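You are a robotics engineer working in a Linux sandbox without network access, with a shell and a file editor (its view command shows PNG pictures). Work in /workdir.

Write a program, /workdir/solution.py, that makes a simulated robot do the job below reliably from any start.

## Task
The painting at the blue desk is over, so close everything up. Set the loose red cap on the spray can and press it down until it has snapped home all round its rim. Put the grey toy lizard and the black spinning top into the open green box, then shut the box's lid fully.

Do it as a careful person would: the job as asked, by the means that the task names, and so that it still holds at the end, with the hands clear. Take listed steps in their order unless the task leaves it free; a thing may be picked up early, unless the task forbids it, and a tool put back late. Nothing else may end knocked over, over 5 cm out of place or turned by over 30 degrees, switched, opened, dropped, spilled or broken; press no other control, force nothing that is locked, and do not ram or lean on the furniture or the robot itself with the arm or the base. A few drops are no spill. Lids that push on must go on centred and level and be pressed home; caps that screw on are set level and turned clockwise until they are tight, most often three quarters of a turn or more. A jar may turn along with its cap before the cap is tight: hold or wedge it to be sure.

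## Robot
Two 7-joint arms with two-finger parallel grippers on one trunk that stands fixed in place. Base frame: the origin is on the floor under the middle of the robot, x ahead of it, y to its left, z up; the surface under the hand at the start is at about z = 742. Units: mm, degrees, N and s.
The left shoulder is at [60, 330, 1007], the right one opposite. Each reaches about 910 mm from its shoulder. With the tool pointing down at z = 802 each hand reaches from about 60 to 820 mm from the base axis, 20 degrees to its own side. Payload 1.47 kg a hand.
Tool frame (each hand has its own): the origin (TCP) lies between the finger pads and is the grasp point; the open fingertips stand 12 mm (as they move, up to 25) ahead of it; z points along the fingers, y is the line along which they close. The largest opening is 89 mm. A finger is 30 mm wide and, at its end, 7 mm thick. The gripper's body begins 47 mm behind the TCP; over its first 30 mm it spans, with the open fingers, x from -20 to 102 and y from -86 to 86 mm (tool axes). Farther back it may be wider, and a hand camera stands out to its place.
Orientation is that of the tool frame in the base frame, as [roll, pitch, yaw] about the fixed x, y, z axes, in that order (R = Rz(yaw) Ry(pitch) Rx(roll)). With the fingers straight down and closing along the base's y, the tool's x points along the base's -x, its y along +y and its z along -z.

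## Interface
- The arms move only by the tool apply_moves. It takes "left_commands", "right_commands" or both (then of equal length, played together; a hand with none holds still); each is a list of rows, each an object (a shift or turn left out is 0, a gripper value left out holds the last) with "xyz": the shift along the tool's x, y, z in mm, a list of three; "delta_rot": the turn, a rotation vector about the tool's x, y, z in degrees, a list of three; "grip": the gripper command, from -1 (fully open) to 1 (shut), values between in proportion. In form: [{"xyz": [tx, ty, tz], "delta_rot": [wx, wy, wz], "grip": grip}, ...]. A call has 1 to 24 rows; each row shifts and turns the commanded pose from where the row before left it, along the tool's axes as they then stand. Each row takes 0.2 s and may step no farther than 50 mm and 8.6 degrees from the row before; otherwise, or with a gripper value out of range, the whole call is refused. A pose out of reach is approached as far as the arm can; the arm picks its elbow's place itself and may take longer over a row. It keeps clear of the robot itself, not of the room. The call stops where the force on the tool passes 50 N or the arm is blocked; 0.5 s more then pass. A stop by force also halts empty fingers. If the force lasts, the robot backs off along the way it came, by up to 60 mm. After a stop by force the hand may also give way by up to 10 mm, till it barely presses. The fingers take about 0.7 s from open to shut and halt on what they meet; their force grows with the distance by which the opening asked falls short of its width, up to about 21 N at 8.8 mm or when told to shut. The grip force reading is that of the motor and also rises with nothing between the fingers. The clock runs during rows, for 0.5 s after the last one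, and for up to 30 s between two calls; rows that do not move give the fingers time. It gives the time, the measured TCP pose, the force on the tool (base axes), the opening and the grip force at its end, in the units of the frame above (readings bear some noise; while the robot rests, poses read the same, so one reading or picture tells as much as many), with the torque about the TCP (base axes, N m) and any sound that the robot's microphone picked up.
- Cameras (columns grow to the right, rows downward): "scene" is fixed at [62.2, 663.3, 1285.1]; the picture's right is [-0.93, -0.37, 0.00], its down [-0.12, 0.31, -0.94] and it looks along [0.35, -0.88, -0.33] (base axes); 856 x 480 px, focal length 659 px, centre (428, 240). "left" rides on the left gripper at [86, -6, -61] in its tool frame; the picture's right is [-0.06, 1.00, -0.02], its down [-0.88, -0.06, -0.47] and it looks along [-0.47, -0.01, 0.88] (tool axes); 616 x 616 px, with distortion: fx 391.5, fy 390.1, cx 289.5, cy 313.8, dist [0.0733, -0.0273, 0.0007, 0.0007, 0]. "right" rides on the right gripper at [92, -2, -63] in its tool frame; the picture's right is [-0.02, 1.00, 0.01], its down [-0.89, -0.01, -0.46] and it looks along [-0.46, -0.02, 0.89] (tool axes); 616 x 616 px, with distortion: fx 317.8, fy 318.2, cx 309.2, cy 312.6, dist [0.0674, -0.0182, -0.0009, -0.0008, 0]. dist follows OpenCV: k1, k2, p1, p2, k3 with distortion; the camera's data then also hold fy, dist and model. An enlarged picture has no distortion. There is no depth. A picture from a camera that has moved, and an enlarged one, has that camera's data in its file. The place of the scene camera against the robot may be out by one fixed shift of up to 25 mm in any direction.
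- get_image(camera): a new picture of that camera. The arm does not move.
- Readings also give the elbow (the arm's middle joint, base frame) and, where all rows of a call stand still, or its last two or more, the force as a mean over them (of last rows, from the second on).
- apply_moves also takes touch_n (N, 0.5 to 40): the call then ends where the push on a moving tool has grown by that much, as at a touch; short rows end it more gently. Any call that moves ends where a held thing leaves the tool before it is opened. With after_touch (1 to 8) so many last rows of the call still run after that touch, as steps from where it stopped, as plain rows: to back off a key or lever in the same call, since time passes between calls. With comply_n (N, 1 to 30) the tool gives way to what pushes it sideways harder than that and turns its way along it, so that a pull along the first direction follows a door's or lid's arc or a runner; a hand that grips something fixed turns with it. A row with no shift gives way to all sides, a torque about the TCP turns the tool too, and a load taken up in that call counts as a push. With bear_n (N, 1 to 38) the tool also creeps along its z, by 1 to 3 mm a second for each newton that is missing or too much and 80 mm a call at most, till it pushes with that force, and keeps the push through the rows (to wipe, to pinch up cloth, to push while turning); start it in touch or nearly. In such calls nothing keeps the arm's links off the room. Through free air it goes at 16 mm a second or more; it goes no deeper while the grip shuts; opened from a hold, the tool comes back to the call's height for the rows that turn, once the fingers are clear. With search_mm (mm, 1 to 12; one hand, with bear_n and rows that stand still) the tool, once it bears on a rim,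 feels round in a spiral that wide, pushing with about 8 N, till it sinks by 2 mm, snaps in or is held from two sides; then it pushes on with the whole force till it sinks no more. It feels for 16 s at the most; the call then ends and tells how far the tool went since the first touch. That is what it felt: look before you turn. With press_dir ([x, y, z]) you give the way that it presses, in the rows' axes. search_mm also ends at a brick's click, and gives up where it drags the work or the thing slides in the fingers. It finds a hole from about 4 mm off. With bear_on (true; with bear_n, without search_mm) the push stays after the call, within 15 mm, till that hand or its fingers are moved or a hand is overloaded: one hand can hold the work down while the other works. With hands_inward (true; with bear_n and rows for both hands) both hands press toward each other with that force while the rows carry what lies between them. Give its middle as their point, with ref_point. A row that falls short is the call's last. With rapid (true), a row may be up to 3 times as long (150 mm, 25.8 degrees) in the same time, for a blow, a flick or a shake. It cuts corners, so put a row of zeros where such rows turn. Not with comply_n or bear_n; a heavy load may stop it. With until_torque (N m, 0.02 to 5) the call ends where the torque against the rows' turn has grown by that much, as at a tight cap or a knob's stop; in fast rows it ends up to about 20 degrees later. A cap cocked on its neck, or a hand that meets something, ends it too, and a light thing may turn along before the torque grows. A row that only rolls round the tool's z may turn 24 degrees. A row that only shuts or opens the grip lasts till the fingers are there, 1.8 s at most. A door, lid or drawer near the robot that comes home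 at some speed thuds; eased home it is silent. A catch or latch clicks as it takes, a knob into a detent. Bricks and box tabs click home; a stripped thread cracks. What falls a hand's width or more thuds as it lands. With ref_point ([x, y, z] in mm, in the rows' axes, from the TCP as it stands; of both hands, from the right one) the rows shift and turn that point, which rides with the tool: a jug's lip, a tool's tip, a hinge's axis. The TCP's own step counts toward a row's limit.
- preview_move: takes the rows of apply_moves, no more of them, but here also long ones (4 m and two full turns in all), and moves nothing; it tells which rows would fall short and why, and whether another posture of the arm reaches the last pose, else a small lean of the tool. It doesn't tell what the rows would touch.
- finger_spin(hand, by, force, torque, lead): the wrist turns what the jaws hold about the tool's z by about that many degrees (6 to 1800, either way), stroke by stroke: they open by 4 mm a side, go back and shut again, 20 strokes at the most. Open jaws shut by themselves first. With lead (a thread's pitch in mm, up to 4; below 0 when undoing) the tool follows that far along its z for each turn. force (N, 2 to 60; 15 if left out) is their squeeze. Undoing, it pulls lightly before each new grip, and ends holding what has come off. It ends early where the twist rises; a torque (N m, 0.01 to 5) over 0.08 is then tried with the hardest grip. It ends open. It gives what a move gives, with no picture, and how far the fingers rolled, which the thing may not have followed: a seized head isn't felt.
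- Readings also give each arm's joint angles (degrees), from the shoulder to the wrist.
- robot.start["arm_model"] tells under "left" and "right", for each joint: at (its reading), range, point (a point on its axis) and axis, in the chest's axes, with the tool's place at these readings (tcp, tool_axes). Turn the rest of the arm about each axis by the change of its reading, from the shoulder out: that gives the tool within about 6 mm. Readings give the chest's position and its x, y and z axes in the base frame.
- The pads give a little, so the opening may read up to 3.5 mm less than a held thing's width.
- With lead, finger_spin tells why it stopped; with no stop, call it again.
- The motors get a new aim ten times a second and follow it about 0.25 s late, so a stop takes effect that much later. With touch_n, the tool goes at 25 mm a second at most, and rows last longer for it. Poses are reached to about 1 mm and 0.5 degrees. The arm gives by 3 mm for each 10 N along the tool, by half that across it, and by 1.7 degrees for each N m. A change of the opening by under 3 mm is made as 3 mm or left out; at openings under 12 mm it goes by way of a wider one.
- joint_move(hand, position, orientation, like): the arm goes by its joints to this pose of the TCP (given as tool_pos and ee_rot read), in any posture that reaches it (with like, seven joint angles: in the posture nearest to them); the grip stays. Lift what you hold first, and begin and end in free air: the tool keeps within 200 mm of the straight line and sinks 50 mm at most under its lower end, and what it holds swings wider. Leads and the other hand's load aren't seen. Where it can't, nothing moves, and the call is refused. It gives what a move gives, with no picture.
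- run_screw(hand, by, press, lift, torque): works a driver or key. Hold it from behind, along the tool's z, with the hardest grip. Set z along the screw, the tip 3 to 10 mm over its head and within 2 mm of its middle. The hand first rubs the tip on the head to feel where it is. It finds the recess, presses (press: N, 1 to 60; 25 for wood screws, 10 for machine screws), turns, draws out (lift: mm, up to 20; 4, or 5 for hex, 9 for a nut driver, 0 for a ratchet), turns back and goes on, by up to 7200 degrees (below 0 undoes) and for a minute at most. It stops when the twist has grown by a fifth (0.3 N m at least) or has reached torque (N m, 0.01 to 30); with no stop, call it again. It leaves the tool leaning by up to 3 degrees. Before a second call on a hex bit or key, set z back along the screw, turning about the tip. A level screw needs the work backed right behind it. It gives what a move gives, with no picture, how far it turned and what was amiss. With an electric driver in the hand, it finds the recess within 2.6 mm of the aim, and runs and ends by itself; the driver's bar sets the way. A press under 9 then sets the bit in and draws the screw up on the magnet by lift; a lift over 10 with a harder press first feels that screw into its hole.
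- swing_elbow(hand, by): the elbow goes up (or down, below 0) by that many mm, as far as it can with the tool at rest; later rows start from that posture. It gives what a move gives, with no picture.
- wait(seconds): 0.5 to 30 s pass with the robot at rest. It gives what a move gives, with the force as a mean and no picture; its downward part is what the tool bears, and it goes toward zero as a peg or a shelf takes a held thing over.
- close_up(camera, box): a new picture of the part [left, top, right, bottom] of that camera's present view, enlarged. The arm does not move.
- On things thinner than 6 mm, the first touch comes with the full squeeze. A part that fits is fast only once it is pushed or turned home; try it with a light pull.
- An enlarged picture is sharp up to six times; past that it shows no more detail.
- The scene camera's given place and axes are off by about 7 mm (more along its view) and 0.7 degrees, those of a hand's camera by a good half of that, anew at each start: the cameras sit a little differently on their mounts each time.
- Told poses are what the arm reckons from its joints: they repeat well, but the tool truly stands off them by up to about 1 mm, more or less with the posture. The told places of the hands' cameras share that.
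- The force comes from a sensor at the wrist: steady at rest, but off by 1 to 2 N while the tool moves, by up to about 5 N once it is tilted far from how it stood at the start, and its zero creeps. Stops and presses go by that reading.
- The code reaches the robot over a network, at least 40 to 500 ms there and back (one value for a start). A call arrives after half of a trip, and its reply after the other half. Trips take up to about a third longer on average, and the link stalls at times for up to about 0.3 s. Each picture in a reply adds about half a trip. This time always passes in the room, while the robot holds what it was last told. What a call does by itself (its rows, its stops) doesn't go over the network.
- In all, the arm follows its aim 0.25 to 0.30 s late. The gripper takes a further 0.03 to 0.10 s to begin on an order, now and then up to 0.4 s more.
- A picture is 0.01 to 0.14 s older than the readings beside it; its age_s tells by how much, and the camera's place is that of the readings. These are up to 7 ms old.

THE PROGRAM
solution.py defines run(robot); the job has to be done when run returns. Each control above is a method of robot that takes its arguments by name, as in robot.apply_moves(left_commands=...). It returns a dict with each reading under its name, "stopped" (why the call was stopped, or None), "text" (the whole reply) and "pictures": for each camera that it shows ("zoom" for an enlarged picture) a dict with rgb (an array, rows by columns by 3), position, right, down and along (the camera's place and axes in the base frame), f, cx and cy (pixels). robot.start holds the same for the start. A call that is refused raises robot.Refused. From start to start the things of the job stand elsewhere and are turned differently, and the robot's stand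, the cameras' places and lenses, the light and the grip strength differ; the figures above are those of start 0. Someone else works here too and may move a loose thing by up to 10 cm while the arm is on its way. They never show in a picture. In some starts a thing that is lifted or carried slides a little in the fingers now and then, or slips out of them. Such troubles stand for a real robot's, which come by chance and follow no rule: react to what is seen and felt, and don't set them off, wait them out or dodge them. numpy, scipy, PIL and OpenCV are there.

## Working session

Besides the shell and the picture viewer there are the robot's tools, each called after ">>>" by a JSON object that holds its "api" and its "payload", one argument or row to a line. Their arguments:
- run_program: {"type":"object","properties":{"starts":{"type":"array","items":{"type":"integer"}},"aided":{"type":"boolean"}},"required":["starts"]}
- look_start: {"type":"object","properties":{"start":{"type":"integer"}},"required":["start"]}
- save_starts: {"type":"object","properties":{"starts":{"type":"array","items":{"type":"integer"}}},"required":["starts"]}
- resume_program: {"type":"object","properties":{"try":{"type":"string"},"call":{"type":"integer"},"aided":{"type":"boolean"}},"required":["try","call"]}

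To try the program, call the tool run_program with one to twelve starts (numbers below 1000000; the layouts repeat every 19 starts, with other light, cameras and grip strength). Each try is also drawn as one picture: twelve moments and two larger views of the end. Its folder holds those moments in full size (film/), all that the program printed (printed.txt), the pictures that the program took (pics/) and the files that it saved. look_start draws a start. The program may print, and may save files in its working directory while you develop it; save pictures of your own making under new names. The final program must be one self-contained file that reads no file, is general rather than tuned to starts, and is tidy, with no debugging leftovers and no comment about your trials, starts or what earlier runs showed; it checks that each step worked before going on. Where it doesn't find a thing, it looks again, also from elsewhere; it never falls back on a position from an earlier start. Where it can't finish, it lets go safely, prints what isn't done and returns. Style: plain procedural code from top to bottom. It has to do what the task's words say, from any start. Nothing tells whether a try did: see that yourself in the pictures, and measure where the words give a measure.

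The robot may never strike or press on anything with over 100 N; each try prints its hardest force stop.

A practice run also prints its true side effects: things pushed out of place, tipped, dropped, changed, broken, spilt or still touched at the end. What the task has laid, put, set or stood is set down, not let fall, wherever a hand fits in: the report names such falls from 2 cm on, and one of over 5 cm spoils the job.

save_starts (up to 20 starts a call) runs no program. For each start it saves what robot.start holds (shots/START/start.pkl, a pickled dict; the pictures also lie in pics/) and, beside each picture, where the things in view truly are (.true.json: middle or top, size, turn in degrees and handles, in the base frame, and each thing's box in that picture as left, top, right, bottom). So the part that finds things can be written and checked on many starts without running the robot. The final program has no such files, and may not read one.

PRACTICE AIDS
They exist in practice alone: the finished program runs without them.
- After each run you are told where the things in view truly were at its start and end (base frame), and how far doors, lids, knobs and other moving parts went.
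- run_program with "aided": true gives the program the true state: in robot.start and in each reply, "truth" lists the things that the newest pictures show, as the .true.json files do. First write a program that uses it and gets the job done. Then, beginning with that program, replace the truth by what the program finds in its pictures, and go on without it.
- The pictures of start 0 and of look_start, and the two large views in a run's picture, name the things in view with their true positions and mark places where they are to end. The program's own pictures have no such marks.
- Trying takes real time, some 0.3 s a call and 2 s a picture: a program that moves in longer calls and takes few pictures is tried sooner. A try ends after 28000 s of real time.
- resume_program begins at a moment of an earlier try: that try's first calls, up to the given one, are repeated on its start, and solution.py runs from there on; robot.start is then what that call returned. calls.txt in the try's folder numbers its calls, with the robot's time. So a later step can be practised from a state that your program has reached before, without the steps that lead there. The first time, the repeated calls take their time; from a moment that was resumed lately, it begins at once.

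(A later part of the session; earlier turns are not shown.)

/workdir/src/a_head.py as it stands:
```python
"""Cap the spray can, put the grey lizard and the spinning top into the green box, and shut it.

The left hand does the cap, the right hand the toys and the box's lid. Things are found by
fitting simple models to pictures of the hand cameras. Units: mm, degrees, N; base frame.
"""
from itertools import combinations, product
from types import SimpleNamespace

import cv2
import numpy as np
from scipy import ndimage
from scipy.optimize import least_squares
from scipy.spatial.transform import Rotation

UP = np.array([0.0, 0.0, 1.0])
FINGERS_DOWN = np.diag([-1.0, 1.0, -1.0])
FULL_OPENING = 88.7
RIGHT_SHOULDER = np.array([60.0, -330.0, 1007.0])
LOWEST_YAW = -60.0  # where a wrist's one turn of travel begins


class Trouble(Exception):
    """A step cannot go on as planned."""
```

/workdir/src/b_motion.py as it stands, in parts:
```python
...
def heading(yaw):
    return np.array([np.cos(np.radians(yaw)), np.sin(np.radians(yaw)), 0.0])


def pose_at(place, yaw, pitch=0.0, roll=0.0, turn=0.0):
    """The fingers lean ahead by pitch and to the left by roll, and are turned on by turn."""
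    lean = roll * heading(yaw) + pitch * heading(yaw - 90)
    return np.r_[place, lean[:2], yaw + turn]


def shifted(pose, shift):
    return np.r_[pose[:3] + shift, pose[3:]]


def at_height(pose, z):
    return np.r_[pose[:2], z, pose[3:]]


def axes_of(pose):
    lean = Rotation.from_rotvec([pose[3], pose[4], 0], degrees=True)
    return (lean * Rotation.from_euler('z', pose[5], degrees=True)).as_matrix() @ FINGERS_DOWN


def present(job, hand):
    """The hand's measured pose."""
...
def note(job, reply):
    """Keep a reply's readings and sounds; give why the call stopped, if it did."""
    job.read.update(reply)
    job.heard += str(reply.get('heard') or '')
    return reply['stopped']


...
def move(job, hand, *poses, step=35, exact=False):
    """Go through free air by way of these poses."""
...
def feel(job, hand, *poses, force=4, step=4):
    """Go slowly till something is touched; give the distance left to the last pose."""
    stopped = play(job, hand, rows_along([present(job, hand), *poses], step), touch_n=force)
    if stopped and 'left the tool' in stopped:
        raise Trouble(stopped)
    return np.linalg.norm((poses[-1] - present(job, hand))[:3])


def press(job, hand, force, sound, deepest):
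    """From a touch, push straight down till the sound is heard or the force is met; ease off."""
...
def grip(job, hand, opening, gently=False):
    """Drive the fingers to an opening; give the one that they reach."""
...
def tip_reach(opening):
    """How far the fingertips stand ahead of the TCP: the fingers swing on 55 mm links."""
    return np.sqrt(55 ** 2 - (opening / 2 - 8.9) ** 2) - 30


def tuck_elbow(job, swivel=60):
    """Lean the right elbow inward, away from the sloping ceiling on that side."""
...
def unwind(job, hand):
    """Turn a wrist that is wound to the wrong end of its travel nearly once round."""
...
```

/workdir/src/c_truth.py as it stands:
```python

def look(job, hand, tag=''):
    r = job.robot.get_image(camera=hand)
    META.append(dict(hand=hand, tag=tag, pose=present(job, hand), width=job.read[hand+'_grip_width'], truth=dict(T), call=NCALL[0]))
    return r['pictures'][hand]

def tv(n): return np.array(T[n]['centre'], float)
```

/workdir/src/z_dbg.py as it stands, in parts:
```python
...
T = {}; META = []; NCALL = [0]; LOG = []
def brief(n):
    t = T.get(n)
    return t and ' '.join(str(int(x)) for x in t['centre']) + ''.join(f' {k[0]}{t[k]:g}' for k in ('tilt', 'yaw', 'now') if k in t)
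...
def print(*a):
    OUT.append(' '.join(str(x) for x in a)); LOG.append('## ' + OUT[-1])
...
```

```bash
cd /workdir/src && cat > d_task0.py <<'E'

PARK = {'left': pose_at([330, 300, 1080], 30), 'right': pose_at([330, -400, 955], 40)}
SURVEY = {'left': [pose_at([385, 160, 1075], 0), pose_at([455, 140, 1065], 10, -22)] + [pose_at([385, 90, 1075], y) for y in (10, 57, 104, 151)],
          'right': [pose_at([380, -170, 1055], y) for y in (20, 63, 106, 149)][::-1] + [pose_at([380, -240, 1055], 15), pose_at([450, -220, 1045], 20, -22)]}
TOYS = [pose_at([480, -340, 995], 5, 8), pose_at([610, -350, 995], 20, -15), pose_at([640, -335, 1010], 90, -22)]

def survey(job, hand, poses, tag='survey'):
    for p in poses:
        move(job, hand, p)
        look(job, hand, tag)

def cap_plan(cap, can):
    best = None
    f = T['spool feeder lid']; n = np.array([f['axis'][1], -f['axis'][0], 0]); hd = np.array(f['handles'][0])
    P = np.array([(0, 84, -62), (110, 20, -62), (70, 20, -62), (50, 10, -100), (-56, 18, -90), (25, 52, -55), (-25, 52, -55), (-32, 50, -140), (32, 50, -140)]); P = np.r_[P, P * [1, -1, 1]]
    for yaw, pitch in product(range(-15, 166, 15), (0, 10, 20)):
        H = P @ axes_of(pose_at(cap, yaw, pitch)).T + cap
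        c = min(np.linalg.norm((H - can)[:, :2], axis=1).min() - 35, ((hd - H) @ n).min(), 22) - abs(yaw - 10) * .03 - pitch * .2
        if best is None or c > best[0]: best = (c, yaw, pitch)
    return best[1:]

def moved(name, c): return np.linalg.norm(tv(name) - c) > 5

def do_cap(job):
    h = 'left'
    for attempt in range(4):
        move(job, h, at_height(present(job, h), max(present(job, h)[2], 1060)))
        grip(job, h, FULL_OPENING)
        survey(job, h, SURVEY[h][1::2] if attempt else SURVEY[h], 'again' if attempt else 'survey')
        can, cap = tv('spray can'), tv('lid'); D = T['spray can']['size'][0]; desk, ctop = T['spray can']['foot_top_z']
        job.desk = desk
        if T['lid']['tilt'] > 20 or abs(T['lid']['foot_top_z'][0] - desk) > 5: raise Trouble('cap lies over ' + brief('lid'))
        yaw, pitch = cap_plan(cap, can); print('plan', yaw, pitch)
        g = pose_at([cap[0], cap[1], desk + .78 * D - 30 + tip_reach(D)], yaw, pitch)
        try:
            move(job, h, at_height(g, desk + 285)); look(job, h, 'cap_high')
            if moved('lid', cap) or moved('spray can', can): print('MOVED high'); continue
            grip(job, h, D + 12)
            move(job, h, shifted(g, UP * 45), exact=True); look(job, h, 'cap_low')
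            if moved('lid', cap): print('MOVED low'); continue
            if feel(job, h, g) > 5: print('cap blocked'); continue
            look(job, h, 'cap_at')
            if moved('lid', cap): print('MOVED at'); continue
            w = grip(job, h, D - 12, True); print('cap width', w, D)
            move(job, h, at_height(g, ctop + 60), step=18); look(job, h, 'cap_held')
            for k in range(3):
                can = tv('spray can')
                p = pose_at([can[0], can[1], ctop + 60], 20, pitch)
                move(job, h, shifted(p, heading(20) * 55 + UP * 20), step=18); look(job, h, 'can_high')
                if moved('spray can', can): print('MOVED can high'); continue
                move(job, h, at_height(p, ctop + 52), step=18, exact=True); look(job, h, 'can_low')
                if not moved('spray can', can): break
                print('MOVED can low')
            off = np.r_[RNG.normal(0, 1.5, 2), 0]
            p = shifted(present(job, h), (tv('spray can') - tv('lid')) * [1, 1, 0] + off)
            seat = g[2] + .826 * (ctop - desk)
            move(job, h, p, exact=True)
            left = feel(job, h, at_height(p, seat - 10), force=3, step=2.5)
            print('off', off.round(1), 'touch over seat', round(left - 10, 1), brief('lid'))
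            s = press(job, h, 28, 'snap', 14); print('snap', s, round(present(job, h)[2] - seat, 1), brief('lid'), brief('spray can'))
            grip(job, h, D + 14, True)
            p = pose_at(p[:3], 20)
            move(job, h, at_height(present(job, h), ctop + 60), at_height(p, ctop + 110)); look(job, h, 'capped')
            grip(job, h, 0)
            top = desk + 1.114 * (ctop - desk)
            move(job, h, at_height(p, top + tip_reach(0) + 14))
            left = feel(job, h, at_height(p, top + tip_reach(0) - 6), force=3, step=2)
            s = press(job, h, 36, 'snap', 10); print('again', round(left - 6, 1), s, round(present(job, h)[2] - top - tip_reach(0), 1), brief('lid'), brief('spray can'))
            move(job, h, at_height(p, 1060)); grip(job, h, FULL_OPENING)
            survey(job, h, SURVEY[h][0:5:4], 'capped')
            return
        except Trouble as e:
            print('TROUBLE', e); note(job, job.robot.wait(seconds=3)); look(job, h, 'lost'); print(brief('lid'))

def boxpose(u, v, z, pitch, roll=0, turn=27):
    b = T['green parts box inside']; yaw = b['yaw'] + 90
    return pose_at(np.array(b['top']) + heading(yaw) * u + heading(yaw + 90) * v + UP * (z - 3.5), yaw, pitch, roll, turn)

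def do_toy(job, name):
    h = 'right'; desk = job.desk
    for attempt in range(4):
        try:
            if attempt: move(job, h, at_height(present(job, h), max(present(job, h)[2], desk + 150)))
            grip(job, h, FULL_OPENING)
            survey(job, h, TOYS, 'toys'); tuck_elbow(job)
            c = tv(name)
            if attempt and (np.linalg.norm((c - tv('green parts box'))[:2]) < 175 or c[2] < 700): print('lost at', brief(name)); move(job, h, TOYS[0]); return
            far = np.linalg.norm((c - RIGHT_SHOULDER)[:2]); lean = np.degrees(max(0, far - 705) / 247) * heading(-90)
            L = np.r_[0, 0, 0, lean[:2], 0]
            move(job, h, pose_at([c[0] - 40, c[1] - 25, desk + 150], 20, -5) + L); look(job, h, name + '_front')
            if moved(name, c): print('MOVED front'); continue
            if name != 'grey' and T[name]['tilt'] > 20:
                move(job, h, pose_at([c[0], c[1], desk + 150], 100)); look(job, h, name + '_hover'); move(job, h, boxpose(-30, -215, 180, 0)); return
            if name == 'grey':
                yaw = (T[name]['yaw'] + 180) % 360
                g = pose_at(np.r_[c[:2], desk + tip_reach(47)] + 14 * heading(yaw), (yaw - 15) % 180 + 15) + L; op, wd = 47, 40
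            else:
                g = pose_at(np.r_[c[:2], T[name]['foot_top_z'][1] - 12 + tip_reach(50)], 70, 10) + L * .3; op, wd = 62, 50
            move(job, h, at_height(g, desk + 125)); tuck_elbow(job); look(job, h, name + '_hover')
            if moved(name, c): print('MOVED hover'); continue
            grip(job, h, op)
            feel(job, h, shifted(g, 22 * UP), step=8); look(job, h, name + '_low')
            if moved(name, c): print('MOVED low'); continue
            move(job, h, shifted(g, 20 * UP), exact=True)
            if name == 'grey':
                left = feel(job, h, shifted(g, -5 * UP), force=3, step=3); print('desk touch', round(left - 5, 1))
                move(job, h, shifted(present(job, h), 2 * UP))
            else: feel(job, h, g)
            look(job, h, name + '_at')
            if moved(name, c): print('MOVED at'); continue
            w = grip(job, h, wd - 12, True); print(name, 'width', w)
            if abs(w - wd) > 4: continue
            move(job, h, at_height(g, desk + 100), step=15); look(job, h, name + '_held')
            move(job, h, boxpose(10, -190, 100, 10, 0, 40), step=15); tuck_elbow(job)
            if name == 'grey': W = [boxpose(-26, 9, 160, 20, 8), boxpose(-9, 11, 120, 20, 8), boxpose(0, 13, 41, 14, 8)]
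            else: W = [boxpose(-25, -10, 180, 16, -3), boxpose(-14, -13, 125, 13, -6), boxpose(-15, -19, 55, 10, -6)]
            side = W[0] - boxpose(0, 0, 0, 0) + boxpose(0, -170, 0, 0)
            move(job, h, side, step=15); look(job, h, 'box_side')
            move(job, h, W[0], step=15, exact=True); look(job, h, 'box_front')
            left = feel(job, h, *W[1:]); print('in box, left', round(left, 1), brief(name))
            grip(job, h, wd + 7, True)
            p = present(job, h)
            move(job, h, shifted(p, -axes_of(p)[:, 2] * 90), boxpose(-40, 0, 200, 12), step=15)
            grip(job, h, FULL_OPENING)
            move(job, h, boxpose(-45, 0, 280, 5), boxpose(-10, 0, 280, -15)); look(job, h, 'inside')
            print(name, brief(name), 'box', brief('green parts box'))
            move(job, h, boxpose(-20, -100, 280, 0)); tuck_elbow(job)
            return
        except Trouble as e:
            print('TROUBLE', e); note(job, job.robot.wait(seconds=3)); look(job, h, 'lost')
            p = present(job, h); move(job, h, shifted(p, axes_of(p)[:, 2] * min(0, p[2] - desk - 170)))
            grip(job, h, FULL_OPENING)
            move(job, h, boxpose(-30, -215, 180, 0)); look(job, h, 'lost'); print(name, brief(name))
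            move(job, h, pose_at([400, -330, 1010], 20))
            survey(job, h, SURVEY[h][-2:], 'lost')

def do_lid(job):
    h = 'right'
    move(job, h, boxpose(-50, -90, 280, 0)); look(job, h, 'lid_open')
    move(job, h, boxpose(-10, 0, 280, -15)); look(job, h, 'lid_open')
    grip(job, h, 0)
    k = T['green parts box']['size'][2] / 119
    def arc(phi, r): return boxpose(50 * k - r * np.cos(np.radians(phi)) + 17, 0, 122 * k + r * np.sin(np.radians(phi)) + 24, 0)
    move(job, h, at_height(arc(100, 92), job.desk + 290)); feel(job, h, arc(100, 92))
    move(job, h, *[arc(p, 92 if p > 15 else 100) for p in range(90, -1, -10)], step=10)
    move(job, h, boxpose(-40 * k, 0, 140 * k, 0), step=10)
    left = feel(job, h, boxpose(-40 * k, 0, 100, 0), force=3, step=2); z0 = present(job, h)[2]
    s = press(job, h, 36, 'click', 14); print('lid', s, 'k', round(k, 3), round(z0 - job.desk, 1), round(present(job, h)[2] - job.desk, 1), brief('green parts box lid'), brief('green parts box'))
    move(job, h, boxpose(-45, 0, 200, 0), boxpose(-10, 0, 280, -15)); grip(job, h, FULL_OPENING); look(job, h, 'lid_shut')
    move(job, h, boxpose(-50, -90, 280, 0)); look(job, h, 'lid_shut')

def run(robot):
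    global RNG
    RNG = np.random.default_rng(int(robot.start['left_tool_pos'][0] * 10))
    job = SimpleNamespace(robot=robot, read=dict(robot.start), heard='', desk=745)
    unwind(job, 'right'); unwind(job, 'left')
    tuck_elbow(job, 50)
    move(job, 'right', pose_at([310, -260, 1060], 20), PARK['right']); tuck_elbow(job, 45)
    try: do_cap(job)
    except Trouble as e: print('CAP FAILED', e)
    move(job, 'left', at_height(present(job, 'left'), 1080), PARK['left'])
    move(job, 'right', pose_at([330, -280, 1045], 80)); tuck_elbow(job, 65)
    survey(job, 'right', SURVEY['right'])
    do_toy(job, 'grey'); do_toy(job, 'spinning top')
    do_lid(job)
E
cat a_head.py b_motion.py c_truth.py d_task0.py z_dbg.py > ../solution.py
```

```text
(no output)
```

>>> {"api": "run_program", "payload": {
  "starts": [0,1,4,5,6,10,11,14],
  "aided": true
}}

```text
start 0: the program ran to its end; ended at 264 s after 181 calls; force stops 0; side effects: none; picture: runs/015_start0/film.png
truly, at the start (base frame, mm): spray can middle [459.0, 45.0, 828.0], turned 94.0 degrees; toy lizard middle [676.0, -421.0, 747.0], turned -72.0 degrees; green parts box inside top [395.0, -129.0, 745.0], turned -93.0 degrees; spinning top middle [667.0, -259.0, 768.0], turned -53.0 degrees; green parts box lid middle [446.0, -132.0, 917.0], turned to 112.0 degrees (shut 0.0, open 112.0); spool feeder lid middle [674.0, 38.0, 934.0], turned to -0.0 degrees (shut 0.0, open 72.0); lid middle [453.0, 137.0, 766.0], turned -96.0 degrees; gantry lead middle [521.0, 281.0, 821.0]; green parts box middle [393.0, -129.0, 801.0], turned -93.0 degrees; filament spool middle [686.0, 83.0, 864.0], turned -2.0 degrees; filament spool middle [684.0, -5.0, 864.0], turned -2.0 degrees; filament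 spool middle [688.0, 171.0, 864.0], turned 177.0 degrees; open printer preheat button middle [390.0, 310.0, 767.0], slid to -0.0 (shut 0.0, open 3.0); filament spool middle [681.0, -93.0, 864.0], turned -2.0 degrees; open printer stop button middle [391.0, 338.0, 767.0], slid to -0.0 (shut 0.0, open 3.0); spool feeder dry button middle [524.0, -154.0, 776.0], slid to -0.0 (shut 0.0, open 3.0)
truly, at the end (base frame, mm): spray can middle [459.0, 44.0, 828.0], turned 94.0 degrees; toy lizard middle [388.0, -120.0, 751.0], turned -156.0 degrees; spinning top middle [383.0, -155.0, 768.0], turned -93.0 degrees; green parts box lid middle [397.0, -130.0, 846.0], turned to -0.0 degrees (shut 0.0, open 112.0); green parts box middle [395.0, -129.0, 801.0], turned -93.0 degrees; lid middle [459.0, 44.0, 908.0], turned -59.0 degrees; spool feeder dry button middle [524.0, -154.0, 776.0], slid to -0.0 (shut 0.0, open 3.0); open printer preheat button middle [390.0, 310.0, 767.0], slid to -0.0 (shut 0.0, open 3.0); open printer stop button middle [391.0, 338.0, 767.0], slid to -0.0 (shut 0.0, open 3.0); gantry lead middle [521.0, 281.0, 821.0]; open printer power switch middle [394.0, 466.0, 778.0], turned to 50.0 degrees (shut 0.0, open 50.0); open printer gantry middle [628.0, 518.0, 990.0], slid to -0.0 (shut -112.0, open 100.0); filament spool middle [681.0, -93.0, 864.0], turned -2.0 degrees; model tower middle [560.0, -472.0, 774.0], turned -92.0 degrees; toy lizard middle [602.0, -396.0, 747.0], turned -32.0 degrees; spool feeder lid middle [674.0, 38.0, 934.0], turned to -0.0 degrees (shut 0.0, open 72.0)
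truly, parts that move: green parts box lid turns from 0 (shut) to 112 (open) degrees: 112 at the start, -0 to 112 on the way, -0 at the end; spool feeder lid turns from 0 (shut) to 72 (open) degrees: -0 at the start, -0 to -0 on the way, -0 at the end; open printer preheat button slides from 0 (shut) to 3 (open) mm: -0 at the start, -0 to -0 on the way, -0 at the end; open printer stop button slides from 0 (shut) to 3 (open) mm: -0 at the start, -0 to -0 on the way, -0 at the end; spool feeder dry button slides from 0 (shut) to 3 (open) mm: -0 at the start, -0 to -0 on the way, -0 at the end; open printer power switch turns from 0 (shut) to 50 (open) degrees: 50 at the start, 50 to 50 on the way, 50 at the end; open printer gantry slides from -112 (shut) to 100 (open) mm: -0 at the start, -0 to -0 on the way, -0 at the end; open printer start button slides from 0 (shut) to 3 (open) mm: -0 at the start, -0 to -0 on the way, -0 at the end

start 1: the program ran to its end; ended at 311 s after 182 calls; force stops 0; side effects: none; picture: runs/015_start1/film.png
truly, at the start (base frame, mm): spray can middle [358.0, -69.0, 825.0], turned -87.0 degrees; toy lizard middle [711.0, -522.0, 748.0], turned -86.0 degrees; green parts box inside top [433.0, -200.0, 746.0], turned -82.0 degrees; spinning top middle [704.0, -377.0, 769.0], turned 136.0 degrees; green parts box lid middle [482.0, -194.0, 914.0], turned to 112.0 degrees (shut 0.0, open 112.0); green parts box middle [430.0, -200.0, 800.0], turned -82.0 degrees; lid middle [463.0, 42.0, 766.0], turned -64.0 degrees; spool feeder dry button middle [563.0, -252.0, 777.0], slid to -0.0 (shut 0.0, open 3.0)
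truly, at the end (base frame, mm): 
truly, parts that move: green parts box lid turns from 0 (shut) to 112 (open) degrees: 112 at the start, 112 to 112 on the way, 112 at the end; spool feeder dry button slides from 0 (shut) to 3 (open) mm: -0 at the start, -0 to -0 on the way, -0 at the end; open printer preheat button slides from 0 (shut) to 3 (open) mm: -0 at the start, -0 to -0 on the way, -0 at the end; open printer stop button slides from 0 (shut) to 3 (open) mm: -0 at the start, -0 to -0 on the way, -0 at the end; open printer start button slides from 0 (shut) to 3 (open) mm: -0 at the start, -0 to -0 on the way, -0 at the end; open printer next file button slides from 0 (shut) to 3 (open) mm: -0 at the start, -0 to -0 on the way, -0 at the end; open printer gantry slides from -112 (shut) to 100 (open) mm: -0 at the start, -0 to -0 on the way, -0 at the end; open printer power switch turns from 0 (shut) to 50 (open) degrees: 50 at the start, 50 to 50 on the way, 50 at the end

start 4: the program ran to its end; ended at 290 s after 214 calls; force stops 0; side effects: none; picture: runs/015_start4/film.png
truly, at the start (base frame, mm): spray can middle [438.0, -42.0, 834.0], turned -89.0 degrees; toy lizard middle [633.0, -499.0, 756.0], turned -94.0 degrees; green parts box inside top [379.0, -169.0, 754.0], turned -102.0 degrees; spinning top middle [641.0, -340.0, 777.0], turned 159.0 degrees; green parts box lid middle [430.0, -179.0, 929.0], turned to 112.0 degrees (shut 0.0, open 112.0); spool feeder lid middle [667.0, -38.0, 943.0], turned to -0.0 degrees (shut 0.0, open 72.0); filament spool middle [693.0, 93.0, 873.0], turned 173.0 degrees; filament spool middle [683.0, 5.0, 873.0], turned -6.0 degrees; filament spool middle [673.0, -82.0,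 873.0], turned -6.0 degrees; gantry lead middle [528.0, 222.0, 830.0]; lid middle [391.0, 81.0, 775.0], turned -124.0 degrees; filament spool middle [664.0, -170.0, 873.0], turned -6.0 degrees; spool feeder middle [665.0, -46.0, 814.0], turned -96.0 degrees; open printer preheat button middle [407.0, 256.0, 776.0], slid to -0.0 (shut 0.0, open 3.0); open printer gantry middle [662.0, 443.0, 999.0], slid to -0.0 (shut -112.0, open 100.0); green parts box middle [376.0, -168.0, 811.0], turned -102.0 degrees
truly, at the end (base frame, mm): spray can middle [439.0, -43.0, 834.0], turned -89.0 degrees; toy lizard middle [375.0, -158.0, 760.0], turned -165.0 degrees; spinning top middle [361.0, -191.0, 777.0], turned 103.0 degrees; green parts box lid middle [380.0, -169.0, 857.0], turned to -0.0 degrees (shut 0.0, open 112.0); green parts box middle [378.0, -169.0, 811.0], turned -102.0 degrees; lid middle [439.0, -43.0, 913.0], turned -104.0 degrees; open printer preheat button middle [407.0, 256.0, 776.0], slid to -0.0 (shut 0.0, open 3.0); open printer power switch middle [424.0, 411.0, 787.0], turned to 50.0 degrees (shut 0.0, open 50.0); gantry lead middle [528.0, 222.0, 830.0]; open printer gantry middle [662.0, 443.0, 999.0], slid to -0.0 (shut -112.0, open 100.0); filament spool middle [664.0, -170.0, 873.0], turned -6.0 degrees; build plate middle [603.0, 477.0, 829.0], turned -96.0 degrees; spool feeder lid middle [667.0, -38.0, 943.0], turned to -0.0 degrees (shut 0.0, open 72.0); open printer bed middle [615.0, 475.0, 823.0], slid to -0.0 (shut -70.0, open 100.0); filament spool middle [673.0, -82.0, 873.0], turned -6.0 degrees; toy lizard middle [559.0, -466.0, 756.0], turned -36.0 degrees
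truly, parts that move: green parts box lid turns from 0 (shut) to 112 (open) degrees: 112 at the start, -0 to 112 on the way, -0 at the end; spool feeder lid turns from 0 (shut) to 72 (open) degrees: -0 at the start, -0 to -0 on the way, -0 at the end; open printer preheat button slides from 0 (shut) to 3 (open) mm: -0 at the start, -0 to -0 on the way, -0 at the end; open printer gantry slides from -112 (shut) to 100 (open) mm: -0 at the start, -0 to -0 on the way, -0 at the end; spool feeder dry button slides from 0 (shut) to 3 (open) mm: -0 at the start, -0 to -0 on the way, -0 at the end; open printer stop button slides from 0 (shut) to 3 (open) mm: -0 at the start, -0 to -0 on the way, -0 at the end; open printer start button slides from 0 (shut) to 3 (open) mm: -0 at the start, -0 to -0 on the way, -0 at the end; open printer next file button slides from 0 (shut) to 3 (open) mm: -0 at the start, -0 to -0 on the way, -0 at the end

start 5: the program ran to its end; ended at 274 s after 185 calls; force stops 0; side effects: none; picture: runs/015_start5/film.png
truly, at the start (base frame, mm): spray can middle [315.0, 62.0, 834.0], turned -139.0 degrees; toy lizard middle [640.0, -454.0, 748.0], turned -77.0 degrees; green parts box inside top [379.0, -124.0, 746.0], turned -104.0 degrees; spinning top middle [629.0, -319.0, 769.0], turned -18.0 degrees; green parts box lid middle [425.0, -136.0, 922.0], turned to 106.7 degrees (shut 0.0, open 112.0); spool feeder lid middle [675.0, -7.0, 935.0], turned to -0.0 degrees (shut 0.0, open 72.0); lid middle [481.0, 130.0, 769.0], turned -55.0 degrees; spool feeder dry button middle [508.0, -184.0, 777.0], slid to -0.0 (shut 0.0, open 3.0); gantry lead middle [538.0, 255.0, 822.0]; green parts box middle [376.0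, -124.0, 803.0], turned -104.0 degrees; filament spool middle [670.0, -138.0, 865.0], turned -7.0 degrees; filament spool middle [691.0, 36.0, 865.0], turned -7.0 degrees; filament spool middle [702.0, 124.0, 865.0], turned 172.0 degrees; model tower middle [514.0, -503.0, 775.0], turned -97.0 degrees; open printer preheat button middle [418.0, 290.0, 768.0], slid to -0.0 (shut 0.0, open 3.0); filament spool middle [681.0, -51.0, 865.0], turned -7.0 degrees
truly, at the end (base frame, mm): spray can middle [315.0, 62.0, 834.0], turned -139.0 degrees; toy lizard middle [375.0, -114.0, 752.0], turned -167.0 degrees; green parts box lid middle [380.0, -125.0, 849.0], turned to -0.0 degrees (shut 0.0, open 112.0); green parts box middle [378.0, -125.0, 803.0], turned -104.0 degrees; lid middle [315.0, 62.0, 920.0], turned -36.0 degrees; spool feeder dry button middle [508.0, -184.0, 777.0], slid to -0.0 (shut 0.0, open 3.0); open printer preheat button middle [418.0, 290.0, 768.0], slid to -0.0 (shut 0.0, open 3.0); open printer stop button middle [421.0, 318.0, 768.0], slid to -0.0 (shut 0.0, open 3.0); gantry lead middle [538.0, 255.0, 822.0]; open printer power switch middle [436.0, 445.0, 779.0], turned to 50.0 degrees (shut 0.0, open 50.0); open printer gantry middle [674.0, 475.0, 991.0], slid to -0.0 (shut -112.0, open 100.0); filament spool middle [670.0, -138.0, 865.0], turned -7.0 degrees; spool feeder lid middle [675.0, -7.0, 935.0], turned to -0.0 degrees (shut 0.0, open 72.0); filament spool middle [681.0, -51.0, 865.0], turned -7.0 degrees; toy lizard middle [563.0, -433.0, 748.0], turned -37.0 degrees; model tower middle [514.0, -503.0, 775.0], turned -97.0 degrees
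truly, parts that move: green parts box lid turns from 0 (shut) to 112 (open) degrees: 106.7 at the start, -0 to 106.7 on the way, -0 at the end; spool feeder lid turns from 0 (shut) to 72 (open) degrees: -0 at the start, -0 to -0 on the way, -0 at the end; spool feeder dry button slides from 0 (shut) to 3 (open) mm: -0 at the start, -0 to -0 on the way, -0 at the end; open printer preheat button slides from 0 (shut) to 3 (open) mm: -0 at the start, -0 to -0 on the way, -0 at the end; open printer stop button slides from 0 (shut) to 3 (open) mm: -0 at the start, -0 to -0 on the way, -0 at the end; open printer power switch turns from 0 (shut) to 50 (open) degrees: 50 at the start, 50 to 50 on the way, 50 at the end; open printer gantry slides from -112 (shut) to 100 (open) mm: -0 at the start, -0 to -0 on the way, -0 at the end; open printer start button slides from 0 (shut) to 3 (open) mm: -0 at the start, -0 to -0 on the way, -0 at the end

start 6: the program ran to its end; ended at 294 s after 206 calls; force stops 0; side effects: none; picture: runs/015_start6/film.png
truly, at the start (base frame, mm): spray can middle [323.0, 51.0, 846.0], turned -105.0 degrees; toy lizard middle [619.0, -415.0, 756.0], turned -90.0 degrees; green parts box inside top [348.0, -101.0, 754.0], turned -94.0 degrees; spinning top middle [599.0, -280.0, 777.0], turned -20.0 degrees; green parts box lid middle [400.0, -105.0, 930.0], turned to 112.0 degrees (shut 0.0, open 112.0); spool feeder lid middle [627.0, 39.0, 943.0], turned to -0.0 degrees (shut 0.0, open 72.0); filament spool middle [641.0, 84.0, 873.0], turned -4.0 degrees; filament spool middle [636.0, -4.0, 873.0], turned -4.0 degrees; lid middle [420.0, 164.0, 778.0], turned -118.0 degrees; filament spool middle [647.0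, 171.0, 873.0], turned 175.0 degrees; gantry lead middle [481.0, 291.0, 830.0]; green parts box middle [345.0, -101.0, 811.0], turned -94.0 degrees; filament spool middle [630.0, -92.0, 873.0], turned -4.0 degrees
truly, at the end (base frame, mm): spray can middle [323.0, 51.0, 846.0], turned -105.0 degrees; toy lizard middle [344.0, -93.0, 760.0], turned -159.0 degrees; green parts box inside top [349.0, -101.0, 754.0], turned -94.0 degrees; green parts box lid middle [349.0, -101.0, 857.0], turned to -0.0 degrees (shut 0.0, open 112.0); lid middle [323.0, 51.0, 936.0], turned -125.0 degrees; green parts box middle [346.0, -101.0, 811.0], turned -94.0 degrees; gantry lead middle [481.0, 291.0, 830.0]; open printer preheat button middle [355.0, 322.0, 776.0], slid to -0.0 (shut 0.0, open 3.0); open printer stop button middle [357.0, 350.0, 776.0], slid to -0.0 (shut 0.0, open 3.0); open printer power switch middle [365.0, 478.0, 787.0], turned to 50.0 degrees (shut 0.0, open 50.0); open printer gantry middle [601.0, 520.0, 999.0], slid to -0.0 (shut -112.0, open 100.0); filament tube middle [591.0, 536.0, 1176.0]; filament spool middle [630.0, -92.0, 873.0], turned -4.0 degrees; filament spool middle [647.0, 171.0, 873.0], turned 175.0 degrees; model tower middle [486.0, -452.0, 783.0], turned -111.0 degrees; spool feeder lid middle [627.0, 39.0, 943.0], turned to -0.0 degrees (shut 0.0, open 72.0)
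truly, parts that move: green parts box lid turns from 0 (shut) to 112 (open) degrees: 112 at the start, -0 to 112 on the way, -0 at the end; spool feeder lid turns from 0 (shut) to 72 (open) degrees: -0 at the start, -0 to -0 on the way, -0 at the end; open printer preheat button slides from 0 (shut) to 3 (open) mm: -0 at the start, -0 to -0 on the way, -0 at the end; open printer stop button slides from 0 (shut) to 3 (open) mm: -0 at the start, -0 to -0 on the way, -0 at the end; open printer start button slides from 0 (shut) to 3 (open) mm: -0 at the start, -0 to -0 on the way, -0 at the end; open printer next file button slides from 0 (shut) to 3 (open) mm: -0 at the start, -0 to -0 on the way, -0 at the end; open printer power switch turns from 0 (shut) to 50 (open) degrees: 50 at the start, 50 to 50 on the way, 50 at the end; open printer gantry slides from -112 (shut) to 100 (open) mm: -0 at the start, -0 to -0 on the way, -0 at the end

start 10: the program ran to its end; ended at 264 s after 175 calls; force stops 0; side effects: none; picture: runs/015_start10/film.png
truly, at the start (base frame, mm): spray can middle [305.0, 105.0, 834.0], turned -165.0 degrees; toy lizard middle [669.0, -357.0, 756.0], turned -76.0 degrees; green parts box inside top [364.0, -88.0, 755.0], turned -80.0 degrees; spinning top middle [631.0, -231.0, 777.0], turned -75.0 degrees; green parts box lid middle [414.0, -79.0, 934.0], turned to 109.0 degrees (shut 0.0, open 112.0); spool feeder lid middle [621.0, 94.0, 943.0], turned to -0.0 degrees (shut 0.0, open 72.0); gantry lead middle [436.0, 325.0, 831.0]; lid middle [345.0, 201.0, 775.0], turned -105.0 degrees; filament spool middle [629.0, 139.0, 874.0], turned 4.0 degrees; filament spool middle [622.0, 227.0, 874.0],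 turned -177.0 degrees; filament spool middle [635.0, 52.0, 874.0], turned 4.0 degrees; green parts box middle [362.0, -88.0, 813.0], turned -80.0 degrees; filament spool middle [641.0, -36.0, 874.0], turned 4.0 degrees; open printer preheat button middle [312.0, 336.0, 777.0], slid to -0.0 (shut 0.0, open 3.0); spool feeder middle [620.0, 86.0, 815.0], turned -86.0 degrees; open printer stop button middle [310.0, 364.0, 777.0], slid to -0.0 (shut 0.0, open 3.0)
truly, at the end (base frame, mm): spray can middle [305.0, 104.0, 834.0], turned -166.0 degrees; toy lizard middle [353.0, -80.0, 760.0], turned -142.0 degrees; spinning top middle [353.0, -120.0, 777.0], turned -110.0 degrees; green parts box lid middle [365.0, -88.0, 860.0], turned to -0.0 degrees (shut 0.0, open 112.0); lid middle [305.0, 104.0, 912.0], turned -101.0 degrees; green parts box middle [363.0, -88.0, 813.0], turned -80.0 degrees; gantry lead middle [436.0, 325.0, 831.0]; open printer preheat button middle [312.0, 336.0, 777.0], slid to -0.0 (shut 0.0, open 3.0); open printer gantry middle [528.0, 566.0, 999.0], slid to -0.0 (shut -112.0, open 100.0); filament tube middle [516.0, 580.0, 1176.0]; open printer power switch middle [300.0, 491.0, 787.0], turned to 50.0 degrees (shut 0.0, open 50.0); filament spool middle [622.0, 227.0, 874.0], turned -177.0 degrees; filament spool middle [641.0, -36.0, 874.0], turned 4.0 degrees; spool feeder lid middle [621.0, 94.0, 943.0], turned to -0.0 degrees (shut 0.0, open 72.0); filament spool middle [629.0, 139.0, 874.0], turned 4.0 degrees; build plate middle [464.0, 589.0, 830.0], turned -86.0 degrees
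truly, parts that move: green parts box lid turns from 0 (shut) to 112 (open) degrees: 109 at the start, -0 to 109 on the way, -0 at the end; spool feeder lid turns from 0 (shut) to 72 (open) degrees: -0 at the start, -0 to -0 on the way, -0 at the end; open printer preheat button slides from 0 (shut) to 3 (open) mm: -0 at the start, -0 to -0 on the way, -0 at the end; open printer stop button slides from 0 (shut) to 3 (open) mm: -0 at the start, -0 to -0 on the way, -0 at the end; spool feeder dry button slides from 0 (shut) to 3 (open) mm: -0 at the start, -0 to -0 on the way, -0 at the end; open printer start button slides from 0 (shut) to 3 (open) mm: -0 at the start, -0 to -0 on the way, -0 at the end; open printer next file button slides from 0 (shut) to 3 (open) mm: -0 at the start, -0 to -0 on the way, -0 at the end; open printer gantry slides from -112 (shut) to 100 (open) mm: -0 at the start, -0 to -0 on the way, -0 at the end

start 11: the program ran to its end; ended at 235 s after 178 calls; force stops 0; side effects: none; picture: runs/015_start11/film.png
truly, at the start (base frame, mm): spray can middle [466.0, -6.0, 825.0], turned -98.0 degrees; toy lizard middle [635.0, -457.0, 748.0], turned -85.0 degrees; green parts box inside top [368.0, -140.0, 746.0], turned -81.0 degrees; spinning top middle [651.0, -319.0, 769.0], turned -177.0 degrees; green parts box lid middle [420.0, -132.0, 926.0], turned to 112.0 degrees (shut 0.0, open 112.0); spool feeder lid middle [662.0, -18.0, 935.0], turned to -0.0 degrees (shut 0.0, open 72.0); filament spool middle [678.0, 26.0, 865.0], turned -6.0 degrees; filament spool middle [688.0, 113.0, 865.0], turned 173.0 degrees; spool feeder dry button middle [496.0, -196.0, 777.0], slid to -0.0 (shut 0.0, open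 3.0); filament spool middle [668.0, -62.0, 865.0], turned -6.0 degrees; gantry lead middle [523.0, 243.0, 822.0]; filament spool middle [658.0, -149.0, 865.0], turned -6.0 degrees; lid middle [446.0, 84.0, 766.0], turned -145.0 degrees; green parts box middle [365.0, -140.0, 805.0], turned -81.0 degrees; model tower middle [506.0, -514.0, 775.0], turned -96.0 degrees; toy lizard middle [553.0, -445.0, 748.0], turned -36.0 degrees
truly, at the end (base frame, mm): spray can middle [465.0, -7.0, 825.0], turned -97.0 degrees; toy lizard middle [358.0, -132.0, 752.0], turned -144.0 degrees; green parts box lid middle [368.0, -140.0, 852.0], turned to -0.0 degrees (shut 0.0, open 112.0); green parts box middle [366.0, -140.0, 805.0], turned -81.0 degrees; lid middle [465.0, -7.0, 902.0], turned -110.0 degrees; spool feeder dry button middle [496.0, -196.0, 777.0], slid to -0.0 (shut 0.0, open 3.0); open printer preheat button middle [403.0, 277.0, 768.0], slid to -0.0 (shut 0.0, open 3.0); gantry lead middle [523.0, 243.0, 822.0]; open printer power switch middle [420.0, 432.0, 779.0], turned to 50.0 degrees (shut 0.0, open 50.0); filament spool middle [658.0, -149.0, 865.0], turned -6.0 degrees; spool feeder lid middle [662.0, -18.0, 935.0], turned to -0.0 degrees (shut 0.0, open 72.0); toy lizard middle [553.0, -445.0, 748.0], turned -36.0 degrees; model tower middle [506.0, -514.0, 775.0], turned -96.0 degrees; filament spool middle [668.0, -62.0, 865.0], turned -6.0 degrees; build plate middle [599.0, 498.0, 821.0], turned -96.0 degrees; nozzle tray middle [647.0, -343.0, 756.0], turned -98.0 degrees
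truly, parts that move: green parts box lid turns from 0 (shut) to 112 (open) degrees: 112 at the start, -0 to 112 on the way, -0 at the end; spool feeder lid turns from 0 (shut) to 72 (open) degrees: -0 at the start, -0 to -0 on the way, -0 at the end; spool feeder dry button slides from 0 (shut) to 3 (open) mm: -0 at the start, -0 to -0 on the way, -0 at the end; open printer preheat button slides from 0 (shut) to 3 (open) mm: -0 at the start, -0 to -0 on the way, -0 at the end; open printer stop button slides from 0 (shut) to 3 (open) mm: -0 at the start, -0 to -0 on the way, -0 at the end; open printer power switch turns from 0 (shut) to 50 (open) degrees: 50 at the start, 50 to 50 on the way, 50 at the end; open printer bed slides from -70 (shut) to 100 (open) mm: -0 at the start, -0 to -0 on the way, -0 at the end; open printer start button slides from 0 (shut) to 3 (open) mm: -0 at the start, -0 to -0 on the way, -0 at the end

start 14: the program ran to its end; ended at 345 s after 226 calls; force stops 0; side effects: none; picture: runs/015_start14/film.png
truly, at the start (base frame, mm): spray can middle [374.0, 219.0, 830.0], turned -70.0 degrees; toy lizard middle [790.0, -313.0, 752.0], turned -64.0 degrees; green parts box inside top [469.0, -55.0, 751.0], turned -78.0 degrees; spinning top middle [759.0, -176.0, 773.0], turned -49.0 degrees; green parts box lid middle [515.0, -45.0, 921.0], turned to 108.4 degrees (shut 0.0, open 112.0); lid middle [517.0, 198.0, 771.0], turned -56.0 degrees; green parts box middle [467.0, -55.0, 806.0], turned -78.0 degrees; spool feeder lid middle [725.0, 131.0, 939.0], turned to -0.0 degrees (shut 0.0, open 72.0); gantry lead middle [534.0, 356.0, 827.0]; open printer preheat button middle [409.0, 363.0, 773.0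], slid to -0.0 (shut 0.0, open 3.0); open printer stop button middle [406.0, 391.0, 773.0], slid to -0.0 (shut 0.0, open 3.0); filament spool middle [732.0, 177.0, 870.0], turned 6.0 degrees
truly, at the end (base frame, mm): spray can middle [374.0, 218.0, 830.0], turned -69.0 degrees; toy lizard middle [800.0, -308.0, 752.0], turned -60.0 degrees; green parts box inside top [470.0, -54.0, 751.0], turned -78.0 degrees; spinning top middle [463.0, -86.0, 773.0], turned -78.0 degrees; green parts box lid middle [470.0, -54.0, 850.0], turned to -0.0 degrees (shut 0.0, open 112.0); lid middle [374.0, 218.0, 907.0], turned -65.0 degrees; green parts box middle [468.0, -55.0, 806.0], turned -78.0 degrees; spool feeder dry button middle [602.0, -79.0, 782.0], slid to -0.0 (shut 0.0, open 3.0); open printer preheat button middle [409.0, 363.0, 773.0], slid to -0.0 (shut 0.0, open 3.0); open printer stop button middle [406.0, 391.0, 773.0], slid to -0.0 (shut 0.0, open 3.0); gantry lead middle [534.0, 356.0, 827.0]; open printer start button middle [403.0, 419.0, 773.0], slid to -0.0 (shut 0.0, open 3.0); open printer next file button middle [400.0, 447.0, 773.0], slid to -0.0 (shut 0.0, open 3.0); open printer power switch middle [393.0, 519.0, 783.0], turned to 50.0 degrees (shut 0.0, open 50.0); filament spool middle [750.0, 2.0, 870.0], turned 6.0 degrees; model tower middle [662.0, -376.0, 780.0], turned -109.0 degrees
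truly, parts that move: green parts box lid turns from 0 (shut) to 112 (open) degrees: 108.4 at the start, -0 to 108.4 on the way, -0 at the end; spool feeder lid turns from 0 (shut) to 72 (open) degrees: -0 at the start, -0 to -0 on the way, -0 at the end; open printer preheat button slides from 0 (shut) to 3 (open) mm: -0 at the start, -0 to -0 on the way, -0 at the end; open printer stop button slides from 0 (shut) to 3 (open) mm: -0 at the start, -0 to -0 on the way, -0 at the end; open printer start button slides from 0 (shut) to 3 (open) mm: -0 at the start, -0 to -0 on the way, -0 at the end; spool feeder dry button slides from 0 (shut) to 3 (open) mm: -0 at the start, -0 to -0 on the way, -0 at the end; open printer next file button slides from 0 (shut) to 3 (open) mm: -0 at the start, -0 to -0 on the way, -0 at the end; open printer power switch turns from 0 (shut) to 50 (open) degrees: 50 at the start, 50 to 50 on the way, 50 at the end
```

```bash
cd /workdir && for d in runs/015_*; do echo "== $d"; grep -v "^again\|width\|^grey\|^spinning top [0-9].*box" $d/out.txt | cut -c1-110; done
```

```text
== runs/015_start0
plan -15 20
off [-1.2 -1.6  0. ] touch over seat -0.8 460 43 910 t1 y-59
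snap True -2.8 459 44 908 t0 y-59 459 44 828 t0 y94
desk touch 0.6
in box, left 1.0 389 -120 760 t16 y-156
in box, left 5.9 381 -152 769 t10 y-95
lid True k 1.0 120.9 115.4 397 -130 846 n-0 395 -129 801 t0 y-93
== runs/015_start1
plan 15 0
off [-1.4  0.8  0. ] touch over seat 0.6 357 -69 903 t0 y-59
snap True -0.8 357 -69 902 t0 y-59 357 -69 825 t0 y-87
desk touch 0.3
in box, left 0.9 425 -191 761 t16 y-145
TROUBLE stopped in row 16 (right hand): the held thing left the tool; the commanded pose is now the measured o
spinning top 548 -442 773 t160 y-8
lid True k 0.975 118.4 113.4 482 -194 914 n112 430 -200 800 t0 y-82
== runs/015_start10
plan 15 0
off [-1.5 -1.9  0. ] touch over seat 1.0 304 103 913 t1 y-100
snap True -0.3 305 103 912 t0 y-101 305 103 834 t0 y-166
desk touch 0.2
in box, left 1.9 353 -80 769 t15 y-143
in box, left 6.6 351 -116 779 t11 y-109
lid True k 1.042 124.4 119.2 365 -88 860 n-0 363 -88 813 t0 y-80
== runs/015_start11
plan -15 20
off [-2.2 -0.3  0. ] touch over seat 0.5 464 -7 904 t0 y-110
snap True -0.5 465 -8 903 t0 y-110 465 -7 825 t0 y-97
desk touch 0.8
in box, left 1.5 359 -131 761 t16 y-145
in box, left 5.7 358 -167 771 t10 y148
lid True k 1.042 125.4 120.4 368 -140 852 n-0 366 -140 805 t0 y-81
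== runs/015_start14
plan 30 20
off [ 0.6 -0.2  0. ] touch over seat 2.1 375 218 910 t0 y-66
snap True -3.0 376 217 907 t0 y-65 375 217 830 t0 y-69
desk touch 3.7
desk touch 3.6
desk touch 4.1
desk touch 4.3
in box, left 5.6 461 -83 775 t10 y-81
lid True k 0.992 119.5 114.9 470 -54 850 n-0 468 -55 806 t0 y-78
== runs/015_start4
plan 0 0
TROUBLE stopped in row 11 (left hand): the held thing left the tool; the commanded pose is now the measured on
391 82 775 t0 y-124
plan 0 0
off [ 0.5 -0.9  0. ] touch over seat 1.7 439 -43 914 t0 y-104
snap True 0.1 439 -43 913 t0 y-104 439 -43 834 t0 y-89
MOVED low
desk touch 0.0
in box, left 0.3 375 -158 769 t16 y-165
in box, left 6.0 361 -190 778 t10 y103
lid True k 1.025 121.6 117.1 380 -169 857 n-0 378 -169 811 t0 y-102
== runs/015_start5
plan 0 20
off [ 0.4 -0.   0. ] touch over seat 1.0 317 64 922 t1 y-35
snap True -0.1 316 63 921 t1 y-35 316 63 835 t1 y-139
desk touch 1.5
in box, left 1.5 375 -114 761 t16 y-167
in box, left 5.4 360 -146 770 t10 y-76
lid True k 1.025 122.9 118.4 380 -125 849 n-0 377 -124 803 t0 y-104
== runs/015_start6
plan 0 10
TROUBLE stopped in row 12 (left hand): the held thing left the tool; the commanded pose is now the measured on
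414 168 778 t0 y-136
plan 15 10
off [1.3 1.9 0. ] touch over seat 1.5 324 53 937 t1 y-131
snap False -12.2 323 52 937 t0 y-126 323 52 846 t0 y-105
desk touch 0.6
in box, left 0.4 343 -91 769 t16 y-157
in box, left 5.6 334 -124 778 t10 y-68
lid True k 1.025 122.5 117.5 349 -101 857 n-0 346 -101 811 t0 y-94
```

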